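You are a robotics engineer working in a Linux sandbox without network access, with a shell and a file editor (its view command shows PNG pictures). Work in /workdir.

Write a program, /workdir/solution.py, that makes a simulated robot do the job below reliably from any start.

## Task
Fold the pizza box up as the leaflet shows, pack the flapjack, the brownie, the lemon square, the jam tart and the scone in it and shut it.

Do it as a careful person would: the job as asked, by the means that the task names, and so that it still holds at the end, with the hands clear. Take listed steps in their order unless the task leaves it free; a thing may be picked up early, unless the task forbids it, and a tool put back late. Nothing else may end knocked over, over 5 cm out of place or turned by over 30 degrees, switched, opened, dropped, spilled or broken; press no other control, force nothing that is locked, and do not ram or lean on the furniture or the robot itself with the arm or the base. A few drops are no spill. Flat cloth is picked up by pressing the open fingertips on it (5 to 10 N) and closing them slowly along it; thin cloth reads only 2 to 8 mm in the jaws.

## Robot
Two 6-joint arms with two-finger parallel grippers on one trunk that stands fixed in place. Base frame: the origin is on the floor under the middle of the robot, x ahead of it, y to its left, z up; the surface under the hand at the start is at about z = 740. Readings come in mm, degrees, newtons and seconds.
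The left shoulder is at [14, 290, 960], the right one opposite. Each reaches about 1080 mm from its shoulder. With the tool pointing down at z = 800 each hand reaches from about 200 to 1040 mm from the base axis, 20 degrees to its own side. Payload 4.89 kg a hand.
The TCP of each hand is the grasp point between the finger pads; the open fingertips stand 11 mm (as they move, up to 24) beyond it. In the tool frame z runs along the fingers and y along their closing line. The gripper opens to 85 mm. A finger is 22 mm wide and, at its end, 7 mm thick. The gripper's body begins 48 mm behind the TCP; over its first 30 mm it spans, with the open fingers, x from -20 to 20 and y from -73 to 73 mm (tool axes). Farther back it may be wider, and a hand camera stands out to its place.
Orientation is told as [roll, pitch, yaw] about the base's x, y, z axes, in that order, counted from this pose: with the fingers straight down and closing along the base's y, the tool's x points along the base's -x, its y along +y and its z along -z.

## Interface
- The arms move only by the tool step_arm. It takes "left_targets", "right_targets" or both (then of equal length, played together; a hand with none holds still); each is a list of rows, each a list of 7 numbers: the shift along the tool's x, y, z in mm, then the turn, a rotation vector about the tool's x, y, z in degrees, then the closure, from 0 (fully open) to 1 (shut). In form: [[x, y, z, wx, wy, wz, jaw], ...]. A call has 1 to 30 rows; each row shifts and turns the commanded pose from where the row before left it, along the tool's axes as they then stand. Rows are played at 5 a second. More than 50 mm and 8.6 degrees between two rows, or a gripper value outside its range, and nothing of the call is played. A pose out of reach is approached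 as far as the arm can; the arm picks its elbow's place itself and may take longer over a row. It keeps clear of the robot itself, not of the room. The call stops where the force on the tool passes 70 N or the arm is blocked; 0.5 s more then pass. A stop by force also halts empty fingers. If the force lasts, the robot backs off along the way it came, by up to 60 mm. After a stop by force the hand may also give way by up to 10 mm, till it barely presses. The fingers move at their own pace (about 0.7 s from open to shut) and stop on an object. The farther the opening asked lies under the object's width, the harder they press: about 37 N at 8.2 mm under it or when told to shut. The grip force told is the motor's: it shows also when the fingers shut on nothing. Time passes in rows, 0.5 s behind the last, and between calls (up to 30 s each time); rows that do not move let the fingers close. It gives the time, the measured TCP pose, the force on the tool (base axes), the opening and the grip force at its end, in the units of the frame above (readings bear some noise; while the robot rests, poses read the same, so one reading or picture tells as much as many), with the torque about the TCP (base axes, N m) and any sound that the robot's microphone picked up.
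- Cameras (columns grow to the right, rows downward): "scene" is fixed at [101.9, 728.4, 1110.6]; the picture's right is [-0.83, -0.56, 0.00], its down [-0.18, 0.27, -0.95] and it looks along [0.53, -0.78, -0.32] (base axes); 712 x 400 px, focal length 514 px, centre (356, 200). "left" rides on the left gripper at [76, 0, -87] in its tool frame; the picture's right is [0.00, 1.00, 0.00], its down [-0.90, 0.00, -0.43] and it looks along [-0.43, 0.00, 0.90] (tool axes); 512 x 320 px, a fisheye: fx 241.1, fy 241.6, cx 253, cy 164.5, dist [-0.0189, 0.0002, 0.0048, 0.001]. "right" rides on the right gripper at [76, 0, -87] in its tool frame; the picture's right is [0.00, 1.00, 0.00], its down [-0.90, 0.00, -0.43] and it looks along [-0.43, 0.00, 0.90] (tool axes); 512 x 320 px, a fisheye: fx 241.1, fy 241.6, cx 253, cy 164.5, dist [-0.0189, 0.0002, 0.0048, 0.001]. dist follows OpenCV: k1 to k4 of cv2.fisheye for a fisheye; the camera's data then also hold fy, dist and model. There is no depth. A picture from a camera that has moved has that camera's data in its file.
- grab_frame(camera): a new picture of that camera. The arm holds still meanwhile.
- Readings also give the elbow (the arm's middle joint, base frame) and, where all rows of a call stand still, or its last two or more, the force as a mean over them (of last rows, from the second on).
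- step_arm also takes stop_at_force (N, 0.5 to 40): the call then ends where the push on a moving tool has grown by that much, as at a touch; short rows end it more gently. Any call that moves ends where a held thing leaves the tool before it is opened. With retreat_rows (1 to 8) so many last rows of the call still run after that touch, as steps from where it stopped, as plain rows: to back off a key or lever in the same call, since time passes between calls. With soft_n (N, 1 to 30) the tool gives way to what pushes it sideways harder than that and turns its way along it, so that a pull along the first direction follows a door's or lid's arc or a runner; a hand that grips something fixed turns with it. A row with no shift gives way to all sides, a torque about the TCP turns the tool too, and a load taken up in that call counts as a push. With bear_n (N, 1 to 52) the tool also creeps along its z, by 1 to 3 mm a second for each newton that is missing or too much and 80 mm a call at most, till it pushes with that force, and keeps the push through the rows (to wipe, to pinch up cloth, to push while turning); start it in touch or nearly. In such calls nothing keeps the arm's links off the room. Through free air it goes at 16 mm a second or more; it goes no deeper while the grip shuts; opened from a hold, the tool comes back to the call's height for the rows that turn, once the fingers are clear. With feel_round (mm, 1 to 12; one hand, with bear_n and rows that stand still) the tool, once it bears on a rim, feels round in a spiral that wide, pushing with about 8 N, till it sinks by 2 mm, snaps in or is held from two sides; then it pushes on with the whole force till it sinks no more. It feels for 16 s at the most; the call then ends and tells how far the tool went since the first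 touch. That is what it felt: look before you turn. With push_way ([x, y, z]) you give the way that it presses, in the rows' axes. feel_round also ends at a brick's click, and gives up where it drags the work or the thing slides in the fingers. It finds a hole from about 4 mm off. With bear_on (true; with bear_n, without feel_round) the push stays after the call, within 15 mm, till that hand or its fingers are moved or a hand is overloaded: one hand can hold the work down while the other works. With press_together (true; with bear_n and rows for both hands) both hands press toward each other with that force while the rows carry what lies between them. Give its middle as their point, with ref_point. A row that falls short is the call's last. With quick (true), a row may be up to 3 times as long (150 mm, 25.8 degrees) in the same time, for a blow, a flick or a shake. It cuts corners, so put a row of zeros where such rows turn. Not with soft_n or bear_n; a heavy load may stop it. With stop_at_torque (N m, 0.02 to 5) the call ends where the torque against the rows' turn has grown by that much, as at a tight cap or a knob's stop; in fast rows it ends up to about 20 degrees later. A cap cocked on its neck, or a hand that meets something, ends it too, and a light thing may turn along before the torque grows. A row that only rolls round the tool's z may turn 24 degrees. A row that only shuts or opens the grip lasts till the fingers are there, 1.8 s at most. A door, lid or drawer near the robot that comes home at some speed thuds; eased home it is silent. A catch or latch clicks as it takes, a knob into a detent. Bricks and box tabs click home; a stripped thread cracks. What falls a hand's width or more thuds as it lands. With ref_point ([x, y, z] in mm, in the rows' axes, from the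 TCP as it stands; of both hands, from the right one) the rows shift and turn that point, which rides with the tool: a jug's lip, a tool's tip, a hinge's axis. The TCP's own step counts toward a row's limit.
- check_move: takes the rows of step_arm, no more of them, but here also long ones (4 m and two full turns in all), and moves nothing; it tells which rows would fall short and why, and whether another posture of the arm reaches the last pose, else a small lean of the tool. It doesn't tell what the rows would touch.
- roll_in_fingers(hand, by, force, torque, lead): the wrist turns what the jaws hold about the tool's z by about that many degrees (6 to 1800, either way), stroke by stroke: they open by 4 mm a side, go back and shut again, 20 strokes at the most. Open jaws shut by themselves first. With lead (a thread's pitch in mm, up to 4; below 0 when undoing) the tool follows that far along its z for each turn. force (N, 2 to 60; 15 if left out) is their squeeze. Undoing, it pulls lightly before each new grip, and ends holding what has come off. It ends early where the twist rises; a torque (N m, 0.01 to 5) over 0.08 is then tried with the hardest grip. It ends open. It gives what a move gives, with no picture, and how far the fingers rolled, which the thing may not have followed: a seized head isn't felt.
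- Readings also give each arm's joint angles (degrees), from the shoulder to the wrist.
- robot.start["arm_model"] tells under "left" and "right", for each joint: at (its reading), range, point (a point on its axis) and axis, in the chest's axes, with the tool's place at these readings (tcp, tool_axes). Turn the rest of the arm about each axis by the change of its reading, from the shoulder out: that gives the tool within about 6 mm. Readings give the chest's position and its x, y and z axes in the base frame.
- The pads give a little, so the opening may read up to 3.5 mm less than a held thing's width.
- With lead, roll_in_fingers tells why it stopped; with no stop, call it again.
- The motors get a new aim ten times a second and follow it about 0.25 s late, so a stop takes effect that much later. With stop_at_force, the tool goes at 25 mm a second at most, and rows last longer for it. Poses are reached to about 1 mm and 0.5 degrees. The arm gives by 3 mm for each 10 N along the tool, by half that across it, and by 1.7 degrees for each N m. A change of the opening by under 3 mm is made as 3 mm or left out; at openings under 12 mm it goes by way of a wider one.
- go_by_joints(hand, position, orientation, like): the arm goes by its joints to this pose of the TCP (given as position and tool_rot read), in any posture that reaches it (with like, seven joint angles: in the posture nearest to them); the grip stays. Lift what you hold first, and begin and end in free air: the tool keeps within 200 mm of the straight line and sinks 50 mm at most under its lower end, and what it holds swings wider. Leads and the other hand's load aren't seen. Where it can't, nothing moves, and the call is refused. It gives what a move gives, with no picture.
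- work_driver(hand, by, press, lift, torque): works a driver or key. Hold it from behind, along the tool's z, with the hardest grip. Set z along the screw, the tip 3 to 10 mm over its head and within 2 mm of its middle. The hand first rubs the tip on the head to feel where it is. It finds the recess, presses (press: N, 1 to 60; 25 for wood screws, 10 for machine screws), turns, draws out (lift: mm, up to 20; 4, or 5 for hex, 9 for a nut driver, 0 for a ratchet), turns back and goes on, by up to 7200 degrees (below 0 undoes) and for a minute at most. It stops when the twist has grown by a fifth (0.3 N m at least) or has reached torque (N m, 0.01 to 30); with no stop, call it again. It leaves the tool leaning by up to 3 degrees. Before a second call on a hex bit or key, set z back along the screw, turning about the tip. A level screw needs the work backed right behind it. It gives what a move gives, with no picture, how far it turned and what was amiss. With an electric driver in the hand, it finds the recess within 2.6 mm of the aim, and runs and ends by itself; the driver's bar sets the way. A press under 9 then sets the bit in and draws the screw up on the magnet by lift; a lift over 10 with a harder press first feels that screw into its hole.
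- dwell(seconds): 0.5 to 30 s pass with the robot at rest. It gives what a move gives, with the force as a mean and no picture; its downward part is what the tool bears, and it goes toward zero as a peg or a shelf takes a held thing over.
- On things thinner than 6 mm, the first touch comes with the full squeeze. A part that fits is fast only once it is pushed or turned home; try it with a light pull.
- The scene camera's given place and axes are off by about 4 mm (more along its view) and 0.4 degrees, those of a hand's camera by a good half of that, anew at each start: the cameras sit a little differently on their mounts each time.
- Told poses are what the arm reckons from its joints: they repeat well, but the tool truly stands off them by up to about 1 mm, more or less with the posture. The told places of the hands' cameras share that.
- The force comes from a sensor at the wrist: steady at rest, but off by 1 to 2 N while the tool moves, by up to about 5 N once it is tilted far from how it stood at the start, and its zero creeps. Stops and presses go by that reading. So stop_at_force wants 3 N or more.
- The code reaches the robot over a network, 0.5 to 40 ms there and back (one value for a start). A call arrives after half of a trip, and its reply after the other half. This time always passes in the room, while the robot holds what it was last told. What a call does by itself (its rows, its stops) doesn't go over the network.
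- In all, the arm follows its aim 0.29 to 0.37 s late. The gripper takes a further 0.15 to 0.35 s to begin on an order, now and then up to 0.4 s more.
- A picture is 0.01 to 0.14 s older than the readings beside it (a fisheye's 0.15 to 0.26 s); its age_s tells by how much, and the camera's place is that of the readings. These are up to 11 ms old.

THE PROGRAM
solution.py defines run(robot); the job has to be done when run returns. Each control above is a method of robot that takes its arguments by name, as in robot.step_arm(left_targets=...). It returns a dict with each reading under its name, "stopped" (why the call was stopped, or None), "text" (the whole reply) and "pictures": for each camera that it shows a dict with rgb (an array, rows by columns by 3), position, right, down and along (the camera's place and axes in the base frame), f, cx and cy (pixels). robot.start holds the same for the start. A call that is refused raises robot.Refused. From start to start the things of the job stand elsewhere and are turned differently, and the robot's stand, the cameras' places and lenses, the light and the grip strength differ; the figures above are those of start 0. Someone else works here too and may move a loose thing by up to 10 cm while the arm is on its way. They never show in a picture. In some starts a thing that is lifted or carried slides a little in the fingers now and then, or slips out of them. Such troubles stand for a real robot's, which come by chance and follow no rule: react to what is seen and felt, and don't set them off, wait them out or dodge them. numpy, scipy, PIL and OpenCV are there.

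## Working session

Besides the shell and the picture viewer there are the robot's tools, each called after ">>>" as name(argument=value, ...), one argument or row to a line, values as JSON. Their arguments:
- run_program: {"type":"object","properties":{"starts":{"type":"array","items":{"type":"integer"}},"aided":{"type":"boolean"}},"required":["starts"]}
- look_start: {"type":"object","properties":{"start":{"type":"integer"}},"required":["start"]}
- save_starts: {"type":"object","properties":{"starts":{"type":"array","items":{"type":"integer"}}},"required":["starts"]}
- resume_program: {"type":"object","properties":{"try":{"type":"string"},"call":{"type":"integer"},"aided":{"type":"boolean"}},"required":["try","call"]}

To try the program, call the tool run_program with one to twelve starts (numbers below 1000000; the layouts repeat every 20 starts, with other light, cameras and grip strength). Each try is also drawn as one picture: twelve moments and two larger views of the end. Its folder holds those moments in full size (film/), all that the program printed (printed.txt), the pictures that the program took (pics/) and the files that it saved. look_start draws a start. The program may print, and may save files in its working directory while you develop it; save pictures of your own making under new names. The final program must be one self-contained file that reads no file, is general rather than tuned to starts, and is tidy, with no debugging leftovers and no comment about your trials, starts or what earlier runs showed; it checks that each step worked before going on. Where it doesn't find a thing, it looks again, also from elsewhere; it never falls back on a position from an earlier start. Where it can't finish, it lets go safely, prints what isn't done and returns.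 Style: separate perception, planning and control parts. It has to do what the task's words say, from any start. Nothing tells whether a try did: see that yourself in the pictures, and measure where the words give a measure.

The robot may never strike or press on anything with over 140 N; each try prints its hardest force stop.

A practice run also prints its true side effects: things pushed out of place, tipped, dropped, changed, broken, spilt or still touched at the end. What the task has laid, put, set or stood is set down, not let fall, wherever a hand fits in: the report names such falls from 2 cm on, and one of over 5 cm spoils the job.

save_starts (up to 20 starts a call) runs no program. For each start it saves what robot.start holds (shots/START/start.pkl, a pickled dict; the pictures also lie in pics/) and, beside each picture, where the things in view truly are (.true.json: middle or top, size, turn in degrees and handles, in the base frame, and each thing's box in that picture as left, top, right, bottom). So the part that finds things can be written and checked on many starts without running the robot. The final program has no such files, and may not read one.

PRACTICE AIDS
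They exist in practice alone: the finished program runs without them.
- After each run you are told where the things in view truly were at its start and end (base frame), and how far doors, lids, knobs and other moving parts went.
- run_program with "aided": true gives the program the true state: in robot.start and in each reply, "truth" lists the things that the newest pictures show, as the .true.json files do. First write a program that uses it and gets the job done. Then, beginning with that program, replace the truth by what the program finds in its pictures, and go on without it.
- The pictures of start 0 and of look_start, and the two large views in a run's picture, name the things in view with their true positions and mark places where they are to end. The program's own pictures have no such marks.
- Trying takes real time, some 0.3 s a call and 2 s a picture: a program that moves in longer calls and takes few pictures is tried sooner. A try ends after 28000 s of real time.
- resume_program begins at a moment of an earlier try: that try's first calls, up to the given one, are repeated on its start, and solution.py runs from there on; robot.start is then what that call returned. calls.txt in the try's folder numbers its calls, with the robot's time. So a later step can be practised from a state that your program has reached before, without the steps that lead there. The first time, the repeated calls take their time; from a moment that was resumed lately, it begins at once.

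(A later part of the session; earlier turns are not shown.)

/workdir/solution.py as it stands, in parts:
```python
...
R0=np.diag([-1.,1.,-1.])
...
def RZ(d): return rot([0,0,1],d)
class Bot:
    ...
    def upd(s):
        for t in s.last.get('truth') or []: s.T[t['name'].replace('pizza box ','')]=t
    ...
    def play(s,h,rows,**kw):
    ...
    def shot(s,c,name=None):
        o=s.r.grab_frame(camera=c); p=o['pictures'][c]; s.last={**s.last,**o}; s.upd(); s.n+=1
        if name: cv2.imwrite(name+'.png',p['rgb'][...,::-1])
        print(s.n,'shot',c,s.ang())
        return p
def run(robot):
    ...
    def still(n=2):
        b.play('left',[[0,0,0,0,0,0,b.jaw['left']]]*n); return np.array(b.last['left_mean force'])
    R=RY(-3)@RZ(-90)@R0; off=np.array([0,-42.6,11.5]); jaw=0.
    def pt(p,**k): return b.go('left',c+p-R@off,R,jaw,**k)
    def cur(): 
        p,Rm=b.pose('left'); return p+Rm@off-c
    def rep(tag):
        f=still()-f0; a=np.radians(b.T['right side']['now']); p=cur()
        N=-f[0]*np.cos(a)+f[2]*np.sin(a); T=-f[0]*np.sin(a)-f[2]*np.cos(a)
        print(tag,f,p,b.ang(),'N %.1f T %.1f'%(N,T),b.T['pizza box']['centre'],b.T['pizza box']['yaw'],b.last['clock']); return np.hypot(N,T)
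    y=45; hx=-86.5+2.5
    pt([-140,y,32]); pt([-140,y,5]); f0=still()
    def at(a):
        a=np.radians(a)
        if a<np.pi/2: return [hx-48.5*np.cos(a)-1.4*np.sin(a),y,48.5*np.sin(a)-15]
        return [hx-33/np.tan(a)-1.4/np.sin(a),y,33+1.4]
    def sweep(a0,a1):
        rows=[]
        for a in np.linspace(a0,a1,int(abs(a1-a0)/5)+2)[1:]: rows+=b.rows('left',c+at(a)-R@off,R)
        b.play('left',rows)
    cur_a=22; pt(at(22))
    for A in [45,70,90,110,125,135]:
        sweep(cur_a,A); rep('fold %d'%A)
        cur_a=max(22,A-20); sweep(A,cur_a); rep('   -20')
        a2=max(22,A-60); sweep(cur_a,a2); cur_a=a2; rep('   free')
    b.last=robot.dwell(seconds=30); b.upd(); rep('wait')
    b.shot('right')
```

>>> resume_program(
  try="018_start14",
  call=80,
  aided=true,
)

```text
start 14: the program ran to its end; ended at 226 s after 43 calls; force stops 0; side effects: bake box is still touched; bake box right side is still touched; picture: runs/019_start14/film.png
truly, at the start (base frame, mm): pizza box middle [445.0, 200.0, 741.0], turned -180.0 degrees; flapjack middle [381.0, -394.0, 753.0], turned 111.0 degrees; pizza box inside top [445.0, 198.0, 743.0], turned -180.0 degrees; brownie middle [395.0, -324.0, 754.0], turned 117.0 degrees; lemon square middle [463.0, -345.0, 754.0], turned 123.0 degrees; jam tart middle [478.0, -276.0, 753.0], turned 129.0 degrees; scone middle [546.0, -296.0, 754.0], turned 135.0 degrees; box leaflet middle [730.0, 49.0, 873.0], turned -89.0 degrees; pizza box left back ear middle [555.0, 85.0, 741.0], turned to 0.0 degrees (shut 90.0, open 0.0); pizza box left side middle [556.0, 200.0, 741.0], turned to 0.0 degrees (shut 90.0, open 0.0); pizza box back wall middle [445.0, 84.0, 741.0], turned to -0.0 degrees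 (shut 90.0, open 0.0); pizza box left lid wing middle [546.0, -30.0, 741.0], turned to 0.0 degrees (shut 90.0, open 0.0); cake tray middle [450.0, -322.0, 746.0], turned -59.0 degrees; pizza box lid middle [445.0, -26.0, 741.0], turned to 0.0 degrees (shut 90.0, open 0.0); pizza box left front ear middle [555.0, 317.0, 741.0], turned to -0.0 degrees (shut 90.0, open 0.0); pizza box right back ear middle [335.0, 85.0, 741.0], turned to 0.0 degrees (shut 90.0, open 0.0)
truly, at the end (base frame, mm): pizza box middle [449.0, 200.0, 741.0], turned -180.0 degrees; flapjack middle [381.0, -394.0, 753.0], turned 111.0 degrees; pizza box inside top [449.0, 199.0, 743.0], turned -180.0 degrees; brownie middle [395.0, -324.0, 754.0], turned 117.0 degrees; lemon square middle [463.0, -345.0, 754.0], turned 123.0 degrees; jam tart middle [478.0, -276.0, 753.0], turned 129.0 degrees; scone middle [546.0, -296.0, 754.0], turned 135.0 degrees; pizza box right side middle [355.0, 200.0, 765.0], turned to 72.3 degrees (shut 90.0, open 0.0); pizza box left side middle [559.0, 201.0, 741.0], turned to 0.0 degrees (shut 90.0, open 0.0); pizza box right front ear middle [355.0, 318.0, 764.0], turned to 0.0 degrees (shut 90.0, open 0.0); pizza box front wall middle [448.0, 316.0, 742.0], turned to 0.0 degrees (shut 90.0, open 0.0); pizza box back wall middle [449.0, 85.0, 741.0], turned to 0.0 degrees (shut 90.0, open 0.0); pizza box wall top middle [448.0, 344.0, 742.0], turned to -0.0 degrees (shut 90.0, open 0.0); pizza box left back ear middle [559.0, 85.0, 742.0], turned to 0.0 degrees (shut 90.0, open 0.0); pizza box left front ear middle [559.0, 318.0, 742.0], turned to -0.0 degrees (shut 90.0, open 0.0); pizza box inner wall middle [448.0, 370.0, 742.0], turned to -0.0 degrees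 (shut 90.0, open 0.0)
truly, parts that move: pizza box left back ear turns from 90 (shut) to 0 (open) degrees: 0 at the start, 0 to 0 on the way, 0 at the end; pizza box left side turns from 90 (shut) to 0 (open) degrees: 0 at the start, 0 to 0 on the way, 0 at the end; pizza box back wall turns from 90 (shut) to 0 (open) degrees: -0 at the start, -0 to -0 on the way, 0 at the end; pizza box left lid wing turns from 90 (shut) to 0 (open) degrees: 0 at the start, 0 to 0 on the way, 0 at the end; pizza box lid turns from 90 (shut) to 0 (open) degrees: 0 at the start, 0 to 0 on the way, 0 at the end; pizza box left front ear turns from 90 (shut) to 0 (open) degrees: -0 at the start, -0 to -0 on the way, -0 at the end; pizza box right back ear turns from 90 (shut) to 0 (open) degrees: 0 at the start, 0 to 0 on the way, 0 at the end; pizza box right side turns from 90 (shut) to 0 (open) degrees: 3.4 at the start, 3.3 to 130.5 on the way, 72.3 at the end
fold 45 [-3.5  0.3 -1.3] [-121.3   45.4   19. ] RS=38.4 N 2.0 T 3.2 [448.0, 200.0, 741.0] -180.0 137.8
   -20 [-0.  -0.1 -0.2] [-129.1   45.6    5.6] RS=26.0 N -0.0 T 0.2 [448.0, 200.0, 741.0] -180.0 140.4
   free [-0.  -0.2  0.2] [-130.1   45.2    2.6] RS=26.0 N 0.1 T -0.1 [448.0, 200.0, 741.0] -180.0 142.2
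fold 70 [-5.7  0.5  1.8] [-103.6   45.5   31.2] RS=65.4 N 4.0 T 4.5 [448.0, 200.0, 741.0] -180.0 145.8
   -20 [-1.6 -0.4 -0.5] [-116.7   45.4   22.1] RS=46.6 N 0.8 T 1.5 [448.0, 200.0, 741.0] -180.0 148.4
   free [0.  0.2 0.1] [-129.4   45.2    3.6] RS=32.3 N 0.0 T -0.1 [448.0, 200.0, 741.0] -180.0 151.3
fold 90 [-4.6 -1.1  0.7] [-87.3  45.4  35. ] RS=86.1 N 1.0 T 4.5 [448.0, 200.0, 741.0] -180.0 155.7
   -20 [-1.1 -0.7 -0.8] [-102.1   45.3   31. ] RS=67.6 N -0.3 T 1.3 [448.0, 200.0, 741.0] -180.0 158.3
   free [ 0.  -0.   0.2] [-126.7   45.1    9.4] RS=43.9 N 0.1 T -0.2 [448.0, 200.0, 741.0] -180.0 161.8
fold 110 [-5.3 -0.3 -1.5] [-75.3  45.6  34.6] RS=104.7 N -2.8 T 4.8 [449.0, 200.0, 741.0] -180.0 166.8
   -20 [-2.2  0.5 -1.2] [-86.   45.9  34.8] RS=87.7 N -1.1 T 2.2 [449.0, 200.0, 741.0] -180.0 169.4
   free [ 0.1 -0.2 -0.1] [-116.2   45.6   23.2] RS=54.5 N -0.1 T 0.0 [449.0, 200.0, 741.0] -180.0 172.8
fold 125 [-4.7  0.2  0. ] [-64.1  45.1  35.1] RS=119.4 N -2.3 T 4.1 [449.0, 200.0, 741.0] -180.0 177.7
   -20 [-1.4  0.8  1.2] [-77.2  45.4  35.7] RS=101.4 N 0.9 T 1.6 [449.0, 200.0, 741.0] -180.0 180.3
   free [ 0.4 -0.3 -0.2] [-106.    45.4   29.8] RS=63.7 N -0.4 T -0.3 [449.0, 200.0, 741.0] -180.0 183.7
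fold 135 [-3.4 -0.1  1.2] [-53.9  45.5  35.9] RS=130.5 N -1.3 T 3.3 [449.0, 200.0, 741.0] -180.0 188.3
   -20 [-1.9 -0.9  1.3] [-71.   44.8  35.9] RS=110.3 N 0.5 T 2.2 [449.0, 200.0, 741.0] -180.0 190.9
   free [-0.2 -0.1 -0.4] [-98.5  44.9  32.3] RS=72.3 N -0.3 T 0.3 [449.0, 200.0, 741.0] -180.0 194.4
wait [-0.2  0.  -0.3] [-98.4  45.   32.3] RS=72.3 N -0.3 T 0.3 [449.0, 200.0, 741.0] -180.0 225.9
42 shot right RS=72.3
```

```bash
cd /workdir
python3 - <<'E'
t=open('solution.py').read()
t=t[:t.index("    y=45; hx")]+'''    y=45; hx=-86.5+3
    pt([-120,y,32]); pt([-120,y,80]); R=RZ(-90)@R0; jaw=1.; off=np.array([0,6.5,24]); pt([-115,y,80]); pt([-115,y,32]); f0=still()
    def at(a):
        a=np.radians(a); r=36
        return [hx-r*np.cos(a)-1.4*np.sin(a),y,1.4+r*np.sin(a)-1.4*np.cos(a)]
    def sweep(a0,a1):
        rows=[]
        for a in np.linspace(a0,a1,int(abs(a1-a0)/7)+2)[1:]: rows+=b.rows('left',c+at(a)-R@off,R)
        b.play('left',rows)
    cur_a=55; pt(at(55))
    for A,wait in [(135,0),(135,30),(150,0),(160,0),(170,0),(178,0),(178,30)]:
        sweep(cur_a,A); rep('fold %d'%A)
        if wait: b.last=robot.dwell(seconds=30); b.upd(); rep('wait')
        sweep(A,cur_a); rep('   free')
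    b.shot('right')
'''
open('solution.py','w').write(t)
E
tail -1 runs/019_start14/calls.txt
```

```text
123 225.9 s grab_frame
```

>>> resume_program(
  try="019_start14",
  call=120,
  aided=true,
)

```text
start 14: the program ran to its end; ended at 329 s after 39 calls; force stops 0; side effects: bake box is still touched; picture: runs/020_start14/film.png
truly, at the start (base frame, mm): pizza box middle [445.0, 200.0, 741.0], turned -180.0 degrees; flapjack middle [381.0, -394.0, 753.0], turned 111.0 degrees; pizza box inside top [445.0, 198.0, 743.0], turned -180.0 degrees; brownie middle [395.0, -324.0, 754.0], turned 117.0 degrees; lemon square middle [463.0, -345.0, 754.0], turned 123.0 degrees; jam tart middle [478.0, -276.0, 753.0], turned 129.0 degrees; scone middle [546.0, -296.0, 754.0], turned 135.0 degrees; box leaflet middle [730.0, 49.0, 873.0], turned -89.0 degrees; pizza box left back ear middle [555.0, 85.0, 741.0], turned to 0.0 degrees (shut 90.0, open 0.0); pizza box left side middle [556.0, 200.0, 741.0], turned to 0.0 degrees (shut 90.0, open 0.0); pizza box back wall middle [445.0, 84.0, 741.0], turned to -0.0 degrees (shut 90.0, open 0.0); pizza box left lid wing middle [546.0, -30.0, 741.0], turned to 0.0 degrees (shut 90.0, open 0.0); cake tray middle [450.0, -322.0, 746.0], turned -59.0 degrees; pizza box lid middle [445.0, -26.0, 741.0], turned to 0.0 degrees (shut 90.0, open 0.0); pizza box left front ear middle [555.0, 317.0, 741.0], turned to -0.0 degrees (shut 90.0, open 0.0); pizza box right back ear middle [335.0, 85.0, 741.0], turned to 0.0 degrees (shut 90.0, open 0.0)
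truly, at the end (base frame, mm): pizza box middle [449.0, 200.0, 741.0], turned -180.0 degrees; flapjack middle [381.0, -394.0, 753.0], turned 111.0 degrees; pizza box inside top [449.0, 199.0, 743.0], turned -180.0 degrees; brownie middle [395.0, -324.0, 754.0], turned 117.0 degrees; lemon square middle [463.0, -345.0, 754.0], turned 123.0 degrees; pizza box right side middle [365.0, 200.0, 766.0], turned to 96.6 degrees (shut 90.0, open 0.0); pizza box left side middle [560.0, 200.0, 741.0], turned to 0.0 degrees (shut 90.0, open 0.0); pizza box right front ear middle [345.0, 309.0, 768.0], turned to -45.2 degrees (shut 90.0, open 0.0); pizza box back wall middle [449.0, 85.0, 741.0], turned to 0.0 degrees (shut 90.0, open 0.0); pizza box left back ear middle [560.0, 85.0, 742.0], turned to 0.0 degrees (shut 90.0, open 0.0); pizza box front wall middle [449.0, 316.0, 742.0], turned to 0.0 degrees (shut 90.0, open 0.0); pizza box left front ear middle [560.0, 318.0, 742.0], turned to -0.0 degrees (shut 90.0, open 0.0); pizza box right back ear middle [346.0, 93.0, 768.0], turned to -45.3 degrees (shut 90.0, open 0.0); pizza box wall top middle [449.0, 344.0, 742.0], turned to -0.0 degrees (shut 90.0, open 0.0); pizza box inner wall middle [449.0, 370.0, 742.0], turned to -0.0 degrees (shut 90.0, open 0.0); pizza box lid middle [449.0, -26.0, 742.0], turned to -0.0 degrees (shut 90.0, open 0.0)
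truly, parts that move: pizza box left back ear turns from 90 (shut) to 0 (open) degrees: 0 at the start, 0 to 0 on the way, 0 at the end; pizza box left side turns from 90 (shut) to 0 (open) degrees: 0 at the start, 0 to 0 on the way, 0 at the end; pizza box back wall turns from 90 (shut) to 0 (open) degrees: -0 at the start, -0 to -0 on the way, 0 at the end; pizza box left lid wing turns from 90 (shut) to 0 (open) degrees: 0 at the start, 0 to 0 on the way, 0 at the end; pizza box lid turns from 90 (shut) to 0 (open) degrees: 0 at the start, 0 to 0 on the way, -0 at the end; pizza box left front ear turns from 90 (shut) to 0 (open) degrees: -0 at the start, -0 to -0 on the way, -0 at the end; pizza box right back ear turns from 90 (shut) to 0 (open) degrees: 0 at the start, -78.9 to 0 on the way, -45.3 at the end; pizza box right side turns from 90 (shut) to 0 (open) degrees: 25.4 at the start, 25.4 to 161.2 on the way, 96.6 at the end
fold 135 [-4.  -0.2  0.5] [-58.9  45.7  28.2] RS=132.9 N -2.3 T 3.2 [449.0, 200.0, 741.0] -180.0 204.5
   free [ 0.4 -0.1 -0.4] [-105.    45.6   29.8] RS=74.9 N -0.5 T -0.3 [449.0, 200.0, 741.0] -180.0 208.5
fold 135 [-3.8  0.1  0.5] [-58.8  45.5  28.4] RS=132.9 N -2.2 T 3.1 [449.0, 200.0, 741.0] -180.0 212.5
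wait [-3.3  0.3  0.5] [-58.6  45.6  28.5] RS=133.0 N -1.9 T 2.8 [449.0, 200.0, 741.0] -180.0 244.0
   free [ 0.1  0.  -0.3] [-105.2   45.    30.5] RS=79.0 N -0.3 T -0.0 [449.0, 200.0, 741.0] -180.0 248.1
fold 150 [-6.6 -0.7  7.4] [-54.3  45.4  23.2] RFE=-15.9 RS=142.0 N -0.7 T 9.9 [449.0, 200.0, 741.0] -180.0 252.5
   free [ 0.2 -0.1 -0.5] [-105.3   45.7   30. ] RBE=-2.5 RFE=-2.5 RS=81.9 N -0.5 T -0.1 [449.0, 200.0, 741.0] -180.0 256.9
fold 160 [-7.8  0.  14.6] [-51.   45.2  19.5] RFE=-35.6 RS=148.9 N 0.9 T 16.6 [449.0, 200.0, 741.0] -180.0 261.7
   free [ 0.2 -0.3 -0.1] [-105.4   45.4   29.9] RBE=-14.9 RFE=-14.9 RS=85.3 N -0.1 T -0.2 [449.0, 200.0, 741.0] -180.0 266.6
fold 170 [-5.7  1.1 14.9] [-48.3  45.6  13.9] RBE=-73.5 RFE=-73.6 RS=159.5 N -0.1 T 16.0 [449.0, 200.0, 741.0] -180.0 271.6
   free [ 0.2 -0.  -0.4] [-105.2   45.4   29.9] RBE=-35.0 RFE=-34.9 RS=90.0 N -0.4 T -0.2 [449.0, 200.0, 741.0] -180.0 276.6
fold 178 [-8.8 -0.4 25. ] [-47.8  45.5  12.7] RBE=-78.9 RFE=-78.9 RS=161.2 N -0.3 T 26.5 [449.0, 200.0, 741.0] -180.0 281.8
   free [ 0.2 -0.  -0.4] [-105.3   45.9   29.6] RBE=-40.2 RFE=-40.1 RS=93.4 N -0.4 T -0.3 [449.0, 200.0, 741.0] -180.0 287.1
fold 178 [-7.8  1.  25.2] [-48.   45.6  12.5] RBE=-78.9 RFE=-78.9 RS=161.2 N 0.8 T 26.4 [449.0, 200.0, 741.0] -180.0 292.3
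wait [-7.   0.9 25.1] [-47.6  45.6  12.5] RBE=-78.9 RFE=-78.9 RS=161.2 N 1.5 T 26.0 [449.0, 200.0, 741.0] -180.0 323.8
   free [ 0.5 -0.1 -0.6] [-105.5   45.3   30. ] RBE=-45.3 RFE=-45.2 RS=96.6 N -0.6 T -0.5 [449.0, 200.0, 741.0] -180.0 329.0
37 shot right RBE=-45.3 RFE=-45.2 RS=96.6
```

```bash
cd /workdir
python3 - <<'E'
t=open('solution.py').read()
t=t[:t.index("    y=45; hx")]+'''    y=45; hx=-86.5+2.5
    pt([-140,y,32]); pt([-140,y,5]); f0=still()
    def at(a):
        a=np.radians(a)
        if a<np.pi/2: return [hx-48.5*np.cos(a)-1.4*np.sin(a),y,48.5*np.sin(a)-15]
        return [hx-33/np.tan(a)-1.4/np.sin(a),y,33+1.4]
    def sweep(a0,a1):
        rows=[]
        for a in np.linspace(a0,a1,int(abs(a1-a0)/7)+2)[1:]: rows+=b.rows('left',c+at(a)-R@off,R)
        b.play('left',rows)
    pt(at(22))
    for n in [0,0,1,1,2,4,12]:
        sweep(22,94)
        for i in range(n): b.last=robot.dwell(seconds=30); b.upd()
        rep('fold %d'%n); sweep(94,22); rep('   free')
'''
open('solution.py','w').write(t)
E
```

```text
(no output)
```

>>> resume_program(
  try="018_start14",
  call=80,
  aided=true,
)

```text
start 14: the program ran to its end; ended at 799 s after 52 calls; force stops 0; side effects: bake box is still touched; picture: runs/021_start14/film.png
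truly, at the start (base frame, mm): pizza box middle [445.0, 200.0, 741.0], turned -180.0 degrees; flapjack middle [381.0, -394.0, 753.0], turned 111.0 degrees; pizza box inside top [445.0, 198.0, 743.0], turned -180.0 degrees; brownie middle [395.0, -324.0, 754.0], turned 117.0 degrees; lemon square middle [463.0, -345.0, 754.0], turned 123.0 degrees; jam tart middle [478.0, -276.0, 753.0], turned 129.0 degrees; scone middle [546.0, -296.0, 754.0], turned 135.0 degrees; box leaflet middle [730.0, 49.0, 873.0], turned -89.0 degrees; pizza box left back ear middle [555.0, 85.0, 741.0], turned to 0.0 degrees (shut 90.0, open 0.0); pizza box left side middle [556.0, 200.0, 741.0], turned to 0.0 degrees (shut 90.0, open 0.0); pizza box back wall middle [445.0, 84.0, 741.0], turned to -0.0 degrees (shut 90.0, open 0.0); pizza box left lid wing middle [546.0, -30.0, 741.0], turned to 0.0 degrees (shut 90.0, open 0.0); cake tray middle [450.0, -322.0, 746.0], turned -59.0 degrees; pizza box lid middle [445.0, -26.0, 741.0], turned to 0.0 degrees (shut 90.0, open 0.0); pizza box left front ear middle [555.0, 317.0, 741.0], turned to -0.0 degrees (shut 90.0, open 0.0); pizza box right back ear middle [335.0, 85.0, 741.0], turned to 0.0 degrees (shut 90.0, open 0.0)
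truly, at the end (base frame, mm): pizza box middle [450.0, 201.0, 741.0], turned 180.0 degrees; flapjack middle [381.0, -394.0, 753.0], turned 111.0 degrees; pizza box inside top [450.0, 199.0, 743.0], turned 180.0 degrees; brownie middle [395.0, -324.0, 754.0], turned 117.0 degrees; pizza box right side middle [348.0, 201.0, 761.0], turned to 51.9 degrees (shut 90.0, open 0.0); pizza box left side middle [561.0, 200.0, 741.0], turned to 0.0 degrees (shut 90.0, open 0.0); pizza box right front ear middle [349.0, 319.0, 760.0], turned to 0.0 degrees (shut 90.0, open 0.0); pizza box front wall middle [451.0, 316.0, 742.0], turned to 0.0 degrees (shut 90.0, open 0.0); pizza box back wall middle [449.0, 85.0, 741.0], turned to 0.0 degrees (shut 90.0, open 0.0); pizza box left back ear middle [560.0, 85.0, 742.0], turned to 0.0 degrees (shut 90.0, open 0.0); pizza box wall top middle [451.0, 344.0, 742.0], turned to -0.0 degrees (shut 90.0, open 0.0); pizza box left front ear middle [561.0, 317.0, 742.0], turned to -0.0 degrees (shut 90.0, open 0.0); pizza box inner wall middle [451.0, 371.0, 742.0], turned to 0.0 degrees (shut 90.0, open 0.0); pizza box right back ear middle [348.0, 86.0, 760.0], turned to 0.0 degrees (shut 90.0, open 0.0); pizza box lid middle [449.0, -26.0, 742.0], turned to -0.0 degrees (shut 90.0, open 0.0); pizza box left lid wing middle [549.0, -29.0, 741.0], turned to 0.0 degrees (shut 90.0, open 0.0)
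truly, parts that move: pizza box left back ear turns from 90 (shut) to 0 (open) degrees: 0 at the start, 0 to 0 on the way, 0 at the end; pizza box left side turns from 90 (shut) to 0 (open) degrees: 0 at the start, 0 to 0 on the way, 0 at the end; pizza box back wall turns from 90 (shut) to 0 (open) degrees: -0 at the start, -0 to -0 on the way, 0 at the end; pizza box left lid wing turns from 90 (shut) to 0 (open) degrees: 0 at the start, 0 to 0 on the way, 0 at the end; pizza box lid turns from 90 (shut) to 0 (open) degrees: 0 at the start, 0 to 0 on the way, -0 at the end; pizza box left front ear turns from 90 (shut) to 0 (open) degrees: -0 at the start, -0 to -0 on the way, -0 at the end; pizza box right back ear turns from 90 (shut) to 0 (open) degrees: 0 at the start, 0 to 0 on the way, 0 at the end; pizza box right side turns from 90 (shut) to 0 (open) degrees: 25.4 at the start, 25.4 to 89.7 on the way, 51.9 at the end
fold 0 [-5.4 -1.6 -0.1] [-85.7  45.3  34.6] RS=88.3 N 0.1 T 5.4 [448.0, 200.0, 741.0] -180.0 138.9
   free [-0.1 -0.2  0.2] [-130.2   45.5    3.2] RS=45.0 N 0.2 T -0.1 [448.0, 200.0, 741.0] -180.0 142.8
fold 0 [-4.9 -0.7  0.2] [-84.9  45.4  34.7] RS=89.7 N 0.3 T 4.9 [448.0, 200.0, 741.0] -180.0 146.6
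   free [-0.1  0.1 -0.1] [-129.7   45.6    3.1] RS=48.1 N 0.0 T 0.2 [448.0, 200.0, 741.0] -180.0 150.4
fold 1 [-4.5  0.2 -0.2] [-84.7  45.5  33.9] RS=89.6 N -0.2 T 4.5 [449.0, 200.0, 741.0] -180.0 184.7
   free [-0.1 -0.1 -0. ] [-129.4   45.2    3.3] RS=51.9 N 0.1 T 0.1 [449.0, 200.0, 741.0] -180.0 188.6
fold 1 [-4.3  0.6 -0.2] [-84.5  45.6  34.2] RS=89.4 N -0.2 T 4.3 [449.0, 200.0, 741.0] -180.0 222.9
   free [ 0.  -0.3  0.2] [-129.7   45.1    3.7] RS=51.9 N 0.1 T -0.2 [449.0, 200.0, 741.0] -180.0 226.7
fold 2 [-4.2  0.2 -0.1] [-84.6  45.7  33.8] RS=88.9 N 0.0 T 4.2 [449.0, 200.0, 741.0] -180.0 291.5
   free [-0.3 -0.1 -0.4] [-129.9   45.2    3.2] RS=51.9 N -0.2 T 0.5 [449.0, 200.0, 741.0] -180.0 295.4
fold 4 [-3.9  0.  -0.4] [-83.9  45.7  33.8] RS=89.2 N -0.3 T 3.9 [449.0, 201.0, 741.0] 180.0 421.2
   free [-0.  -0.1  0. ] [-130.2   45.4    3.1] RS=51.9 N 0.0 T -0.0 [449.0, 201.0, 741.0] 180.0 425.0
fold 12 [-3.4 -0.  -1.1] [-84.8  45.4  34.4] RS=87.1 N -1.0 T 3.4 [450.0, 201.0, 741.0] 180.0 794.9
   free [-0.1 -0.4 -0.5] [-129.9   45.1    3.6] RS=51.9 N -0.3 T 0.4 [450.0, 201.0, 741.0] 180.0 798.7
```

```bash
cd /workdir; ls; cat w/lib1.py; cat w/cam.py; ls runs w
```

```text
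pics
runs
shots
solution.py
start0
w
import numpy as np, cv2, json, pickle
from scipy.spatial.transform import Rotation as Rot
np.set_printoptions(precision=1,suppress=True,linewidth=200)
R0=np.diag([-1.,1.,-1.])
def rpy(r): return Rot.from_euler('xyz',r,degrees=True).as_matrix()@R0
def rot(axis,deg): 
    a=np.array(axis,float); return Rot.from_rotvec(a/np.linalg.norm(a)*np.radians(deg)).as_matrix()
def RX(d): return rot([1,0,0],d)
def RY(d): return rot([0,1,0],d)
def RZ(d): return rot([0,0,1],d)
class Bot:
    def __init__(s,robot):
        s.r=robot; s.last=robot.start; s.n=0; s.quiet=False; s.bs=None
        s.jaw={h:(0. if s.last[h+'_finger_gap']>80 else 1.) for h in ('left','right')}
        s.cmd={h:s.pose(h) for h in ('left','right')}; s.T={}; s.upd()
    def upd(s):
        for t in s.last.get('truth') or []: s.T[t['name'].replace('pizza box ','')]=t
    def ang(s):
        return ' '.join(''.join(w[0] for w in t['name'].split()[2:]).upper()+'=%.1f'%t['now'] for t in sorted(s.last.get('truth') or [],key=lambda t:t['name']) if 'now' in t and abs(t['now'])>0.9)
    def pose(s,h): return np.array(s.last[h+'_position'],float), rpy(s.last[h+'_tool_rot'])
    def rows(s,h,p,R,jaw=None,v=45,w=8):
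        p0,Ra=s.cmd[h]; jaw=s.jaw[h] if jaw is None else jaw; s.jaw[h]=jaw
        rv=Rot.from_matrix(Ra.T@R).as_rotvec()
        n=int(max(1,np.ceil(np.linalg.norm(p-p0)/v),np.ceil(np.degrees(np.linalg.norm(rv))/w)))
        out=[]
        for i in range(n):
            Ri=Ra@Rot.from_rotvec(rv*i/n).as_matrix()
            out.append([*map(float,Ri.T@(p-p0)/n),*map(float,np.degrees(rv)/n),jaw])
        s.cmd[h]=(p,R)
        return out
    def play(s,h,rows,**kw):
        for i in range(0,len(rows),30):
            s.last=s.r.step_arm(**{h+'_targets':rows[i:i+30]},**kw); s.upd(); s.n+=1
            if s.last['stopped']: print('STOP',s.last['stopped'][:75]); s.cmd[h]=s.pose(h); break
            extra=[l for l in s.last['text'].split('\n') if not l.startswith(('left_','right_','chest','clock','left joints','right joints'))]
            if extra: print('NOTE',extra)
        if np.linalg.norm(s.pose(h)[0]-s.cmd[h][0])>12 and 'bear_n' not in kw: print('SHORT',s.pose(h)[0],s.cmd[h][0],s.last[h+'_joint angles']); raise SystemExit
        p,R=s.pose(h); b=s.T.get('pizza box',{})
        bs=(b.get('centre'),b.get('yaw'),b.get('tilt'))
        if not s.quiet: print(s.n,h[0],'e',p-s.cmd[h][0],'F',np.array(s.last[h+'_ft_force']),'g',s.last[h+'_finger_gap'],s.ang(),bs if bs!=s.bs else ''); s.bs=bs
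        return s.last
    def go(s,h,p,R,jaw=None,v=45,w=8,**kw):
        return s.play(h,s.rows(h,np.array(p,float),R,jaw,v,w),**kw)
    def tip(s,h,p,R,jaw=None,L=24,**kw):
        return s.go(h,np.array(p,float)-L*R[:,2],R,jaw,**kw)
    def shot(s,c,name=None):
        o=s.r.grab_frame(camera=c); p=o['pictures'][c]; s.last={**s.last,**o}; s.upd(); s.n+=1
        if name: cv2.imwrite(name+'.png',p['rgb'][...,::-1])
        print(s.n,'shot',c,s.ang())
        return p
import numpy as np,cv2,pickle,json
def project(p,P):
    P=np.asarray(P,float); d=P-np.asarray(p['position'])
    x=d@np.asarray(p['right']); y=d@np.asarray(p['down']); z=d@np.asarray(p['along'])
    if 'dist' in p:
        r=np.hypot(x,y)+1e-9; th=np.arctan2(r,z); k=p['dist']; t2=th*th
        td=th*(1+t2*(k[0]+t2*(k[1]+t2*(k[2]+t2*k[3]))))
        return np.stack([p['f']*td*x/r+p['cx'],p['fy']*td*y/r+p['cy']],-1)
    return np.stack([p['f']*x/z+p['cx'],p['f']*y/z+p['cy']],-1)
def ortho(p,o,u,v,nu,nv):
    U,V=np.meshgrid(np.arange(nu),np.arange(nv))
    P=np.asarray(o,float)+U[...,None]*np.asarray(u,float)+V[...,None]*np.asarray(v,float)
    q=project(p,P).astype(np.float32)
    return cv2.remap(p['rgb'],q[...,0],q[...,1],cv2.INTER_CUBIC),q
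runs:
002_start18
003_start14
004_start14
005_start14
006_start14
007_start14
008_start14
009_start14
010_start14
011_start14
012_start14
013_start14
014_start14
015_start14
016_start14
017_start14
018_start14
019_start14
020_start14
021_start14

w:
a.py
b.py
cam.py
leaf.png
lib0.py
lib1.py
sc0.png
sc1.png
t.png
top.png
```

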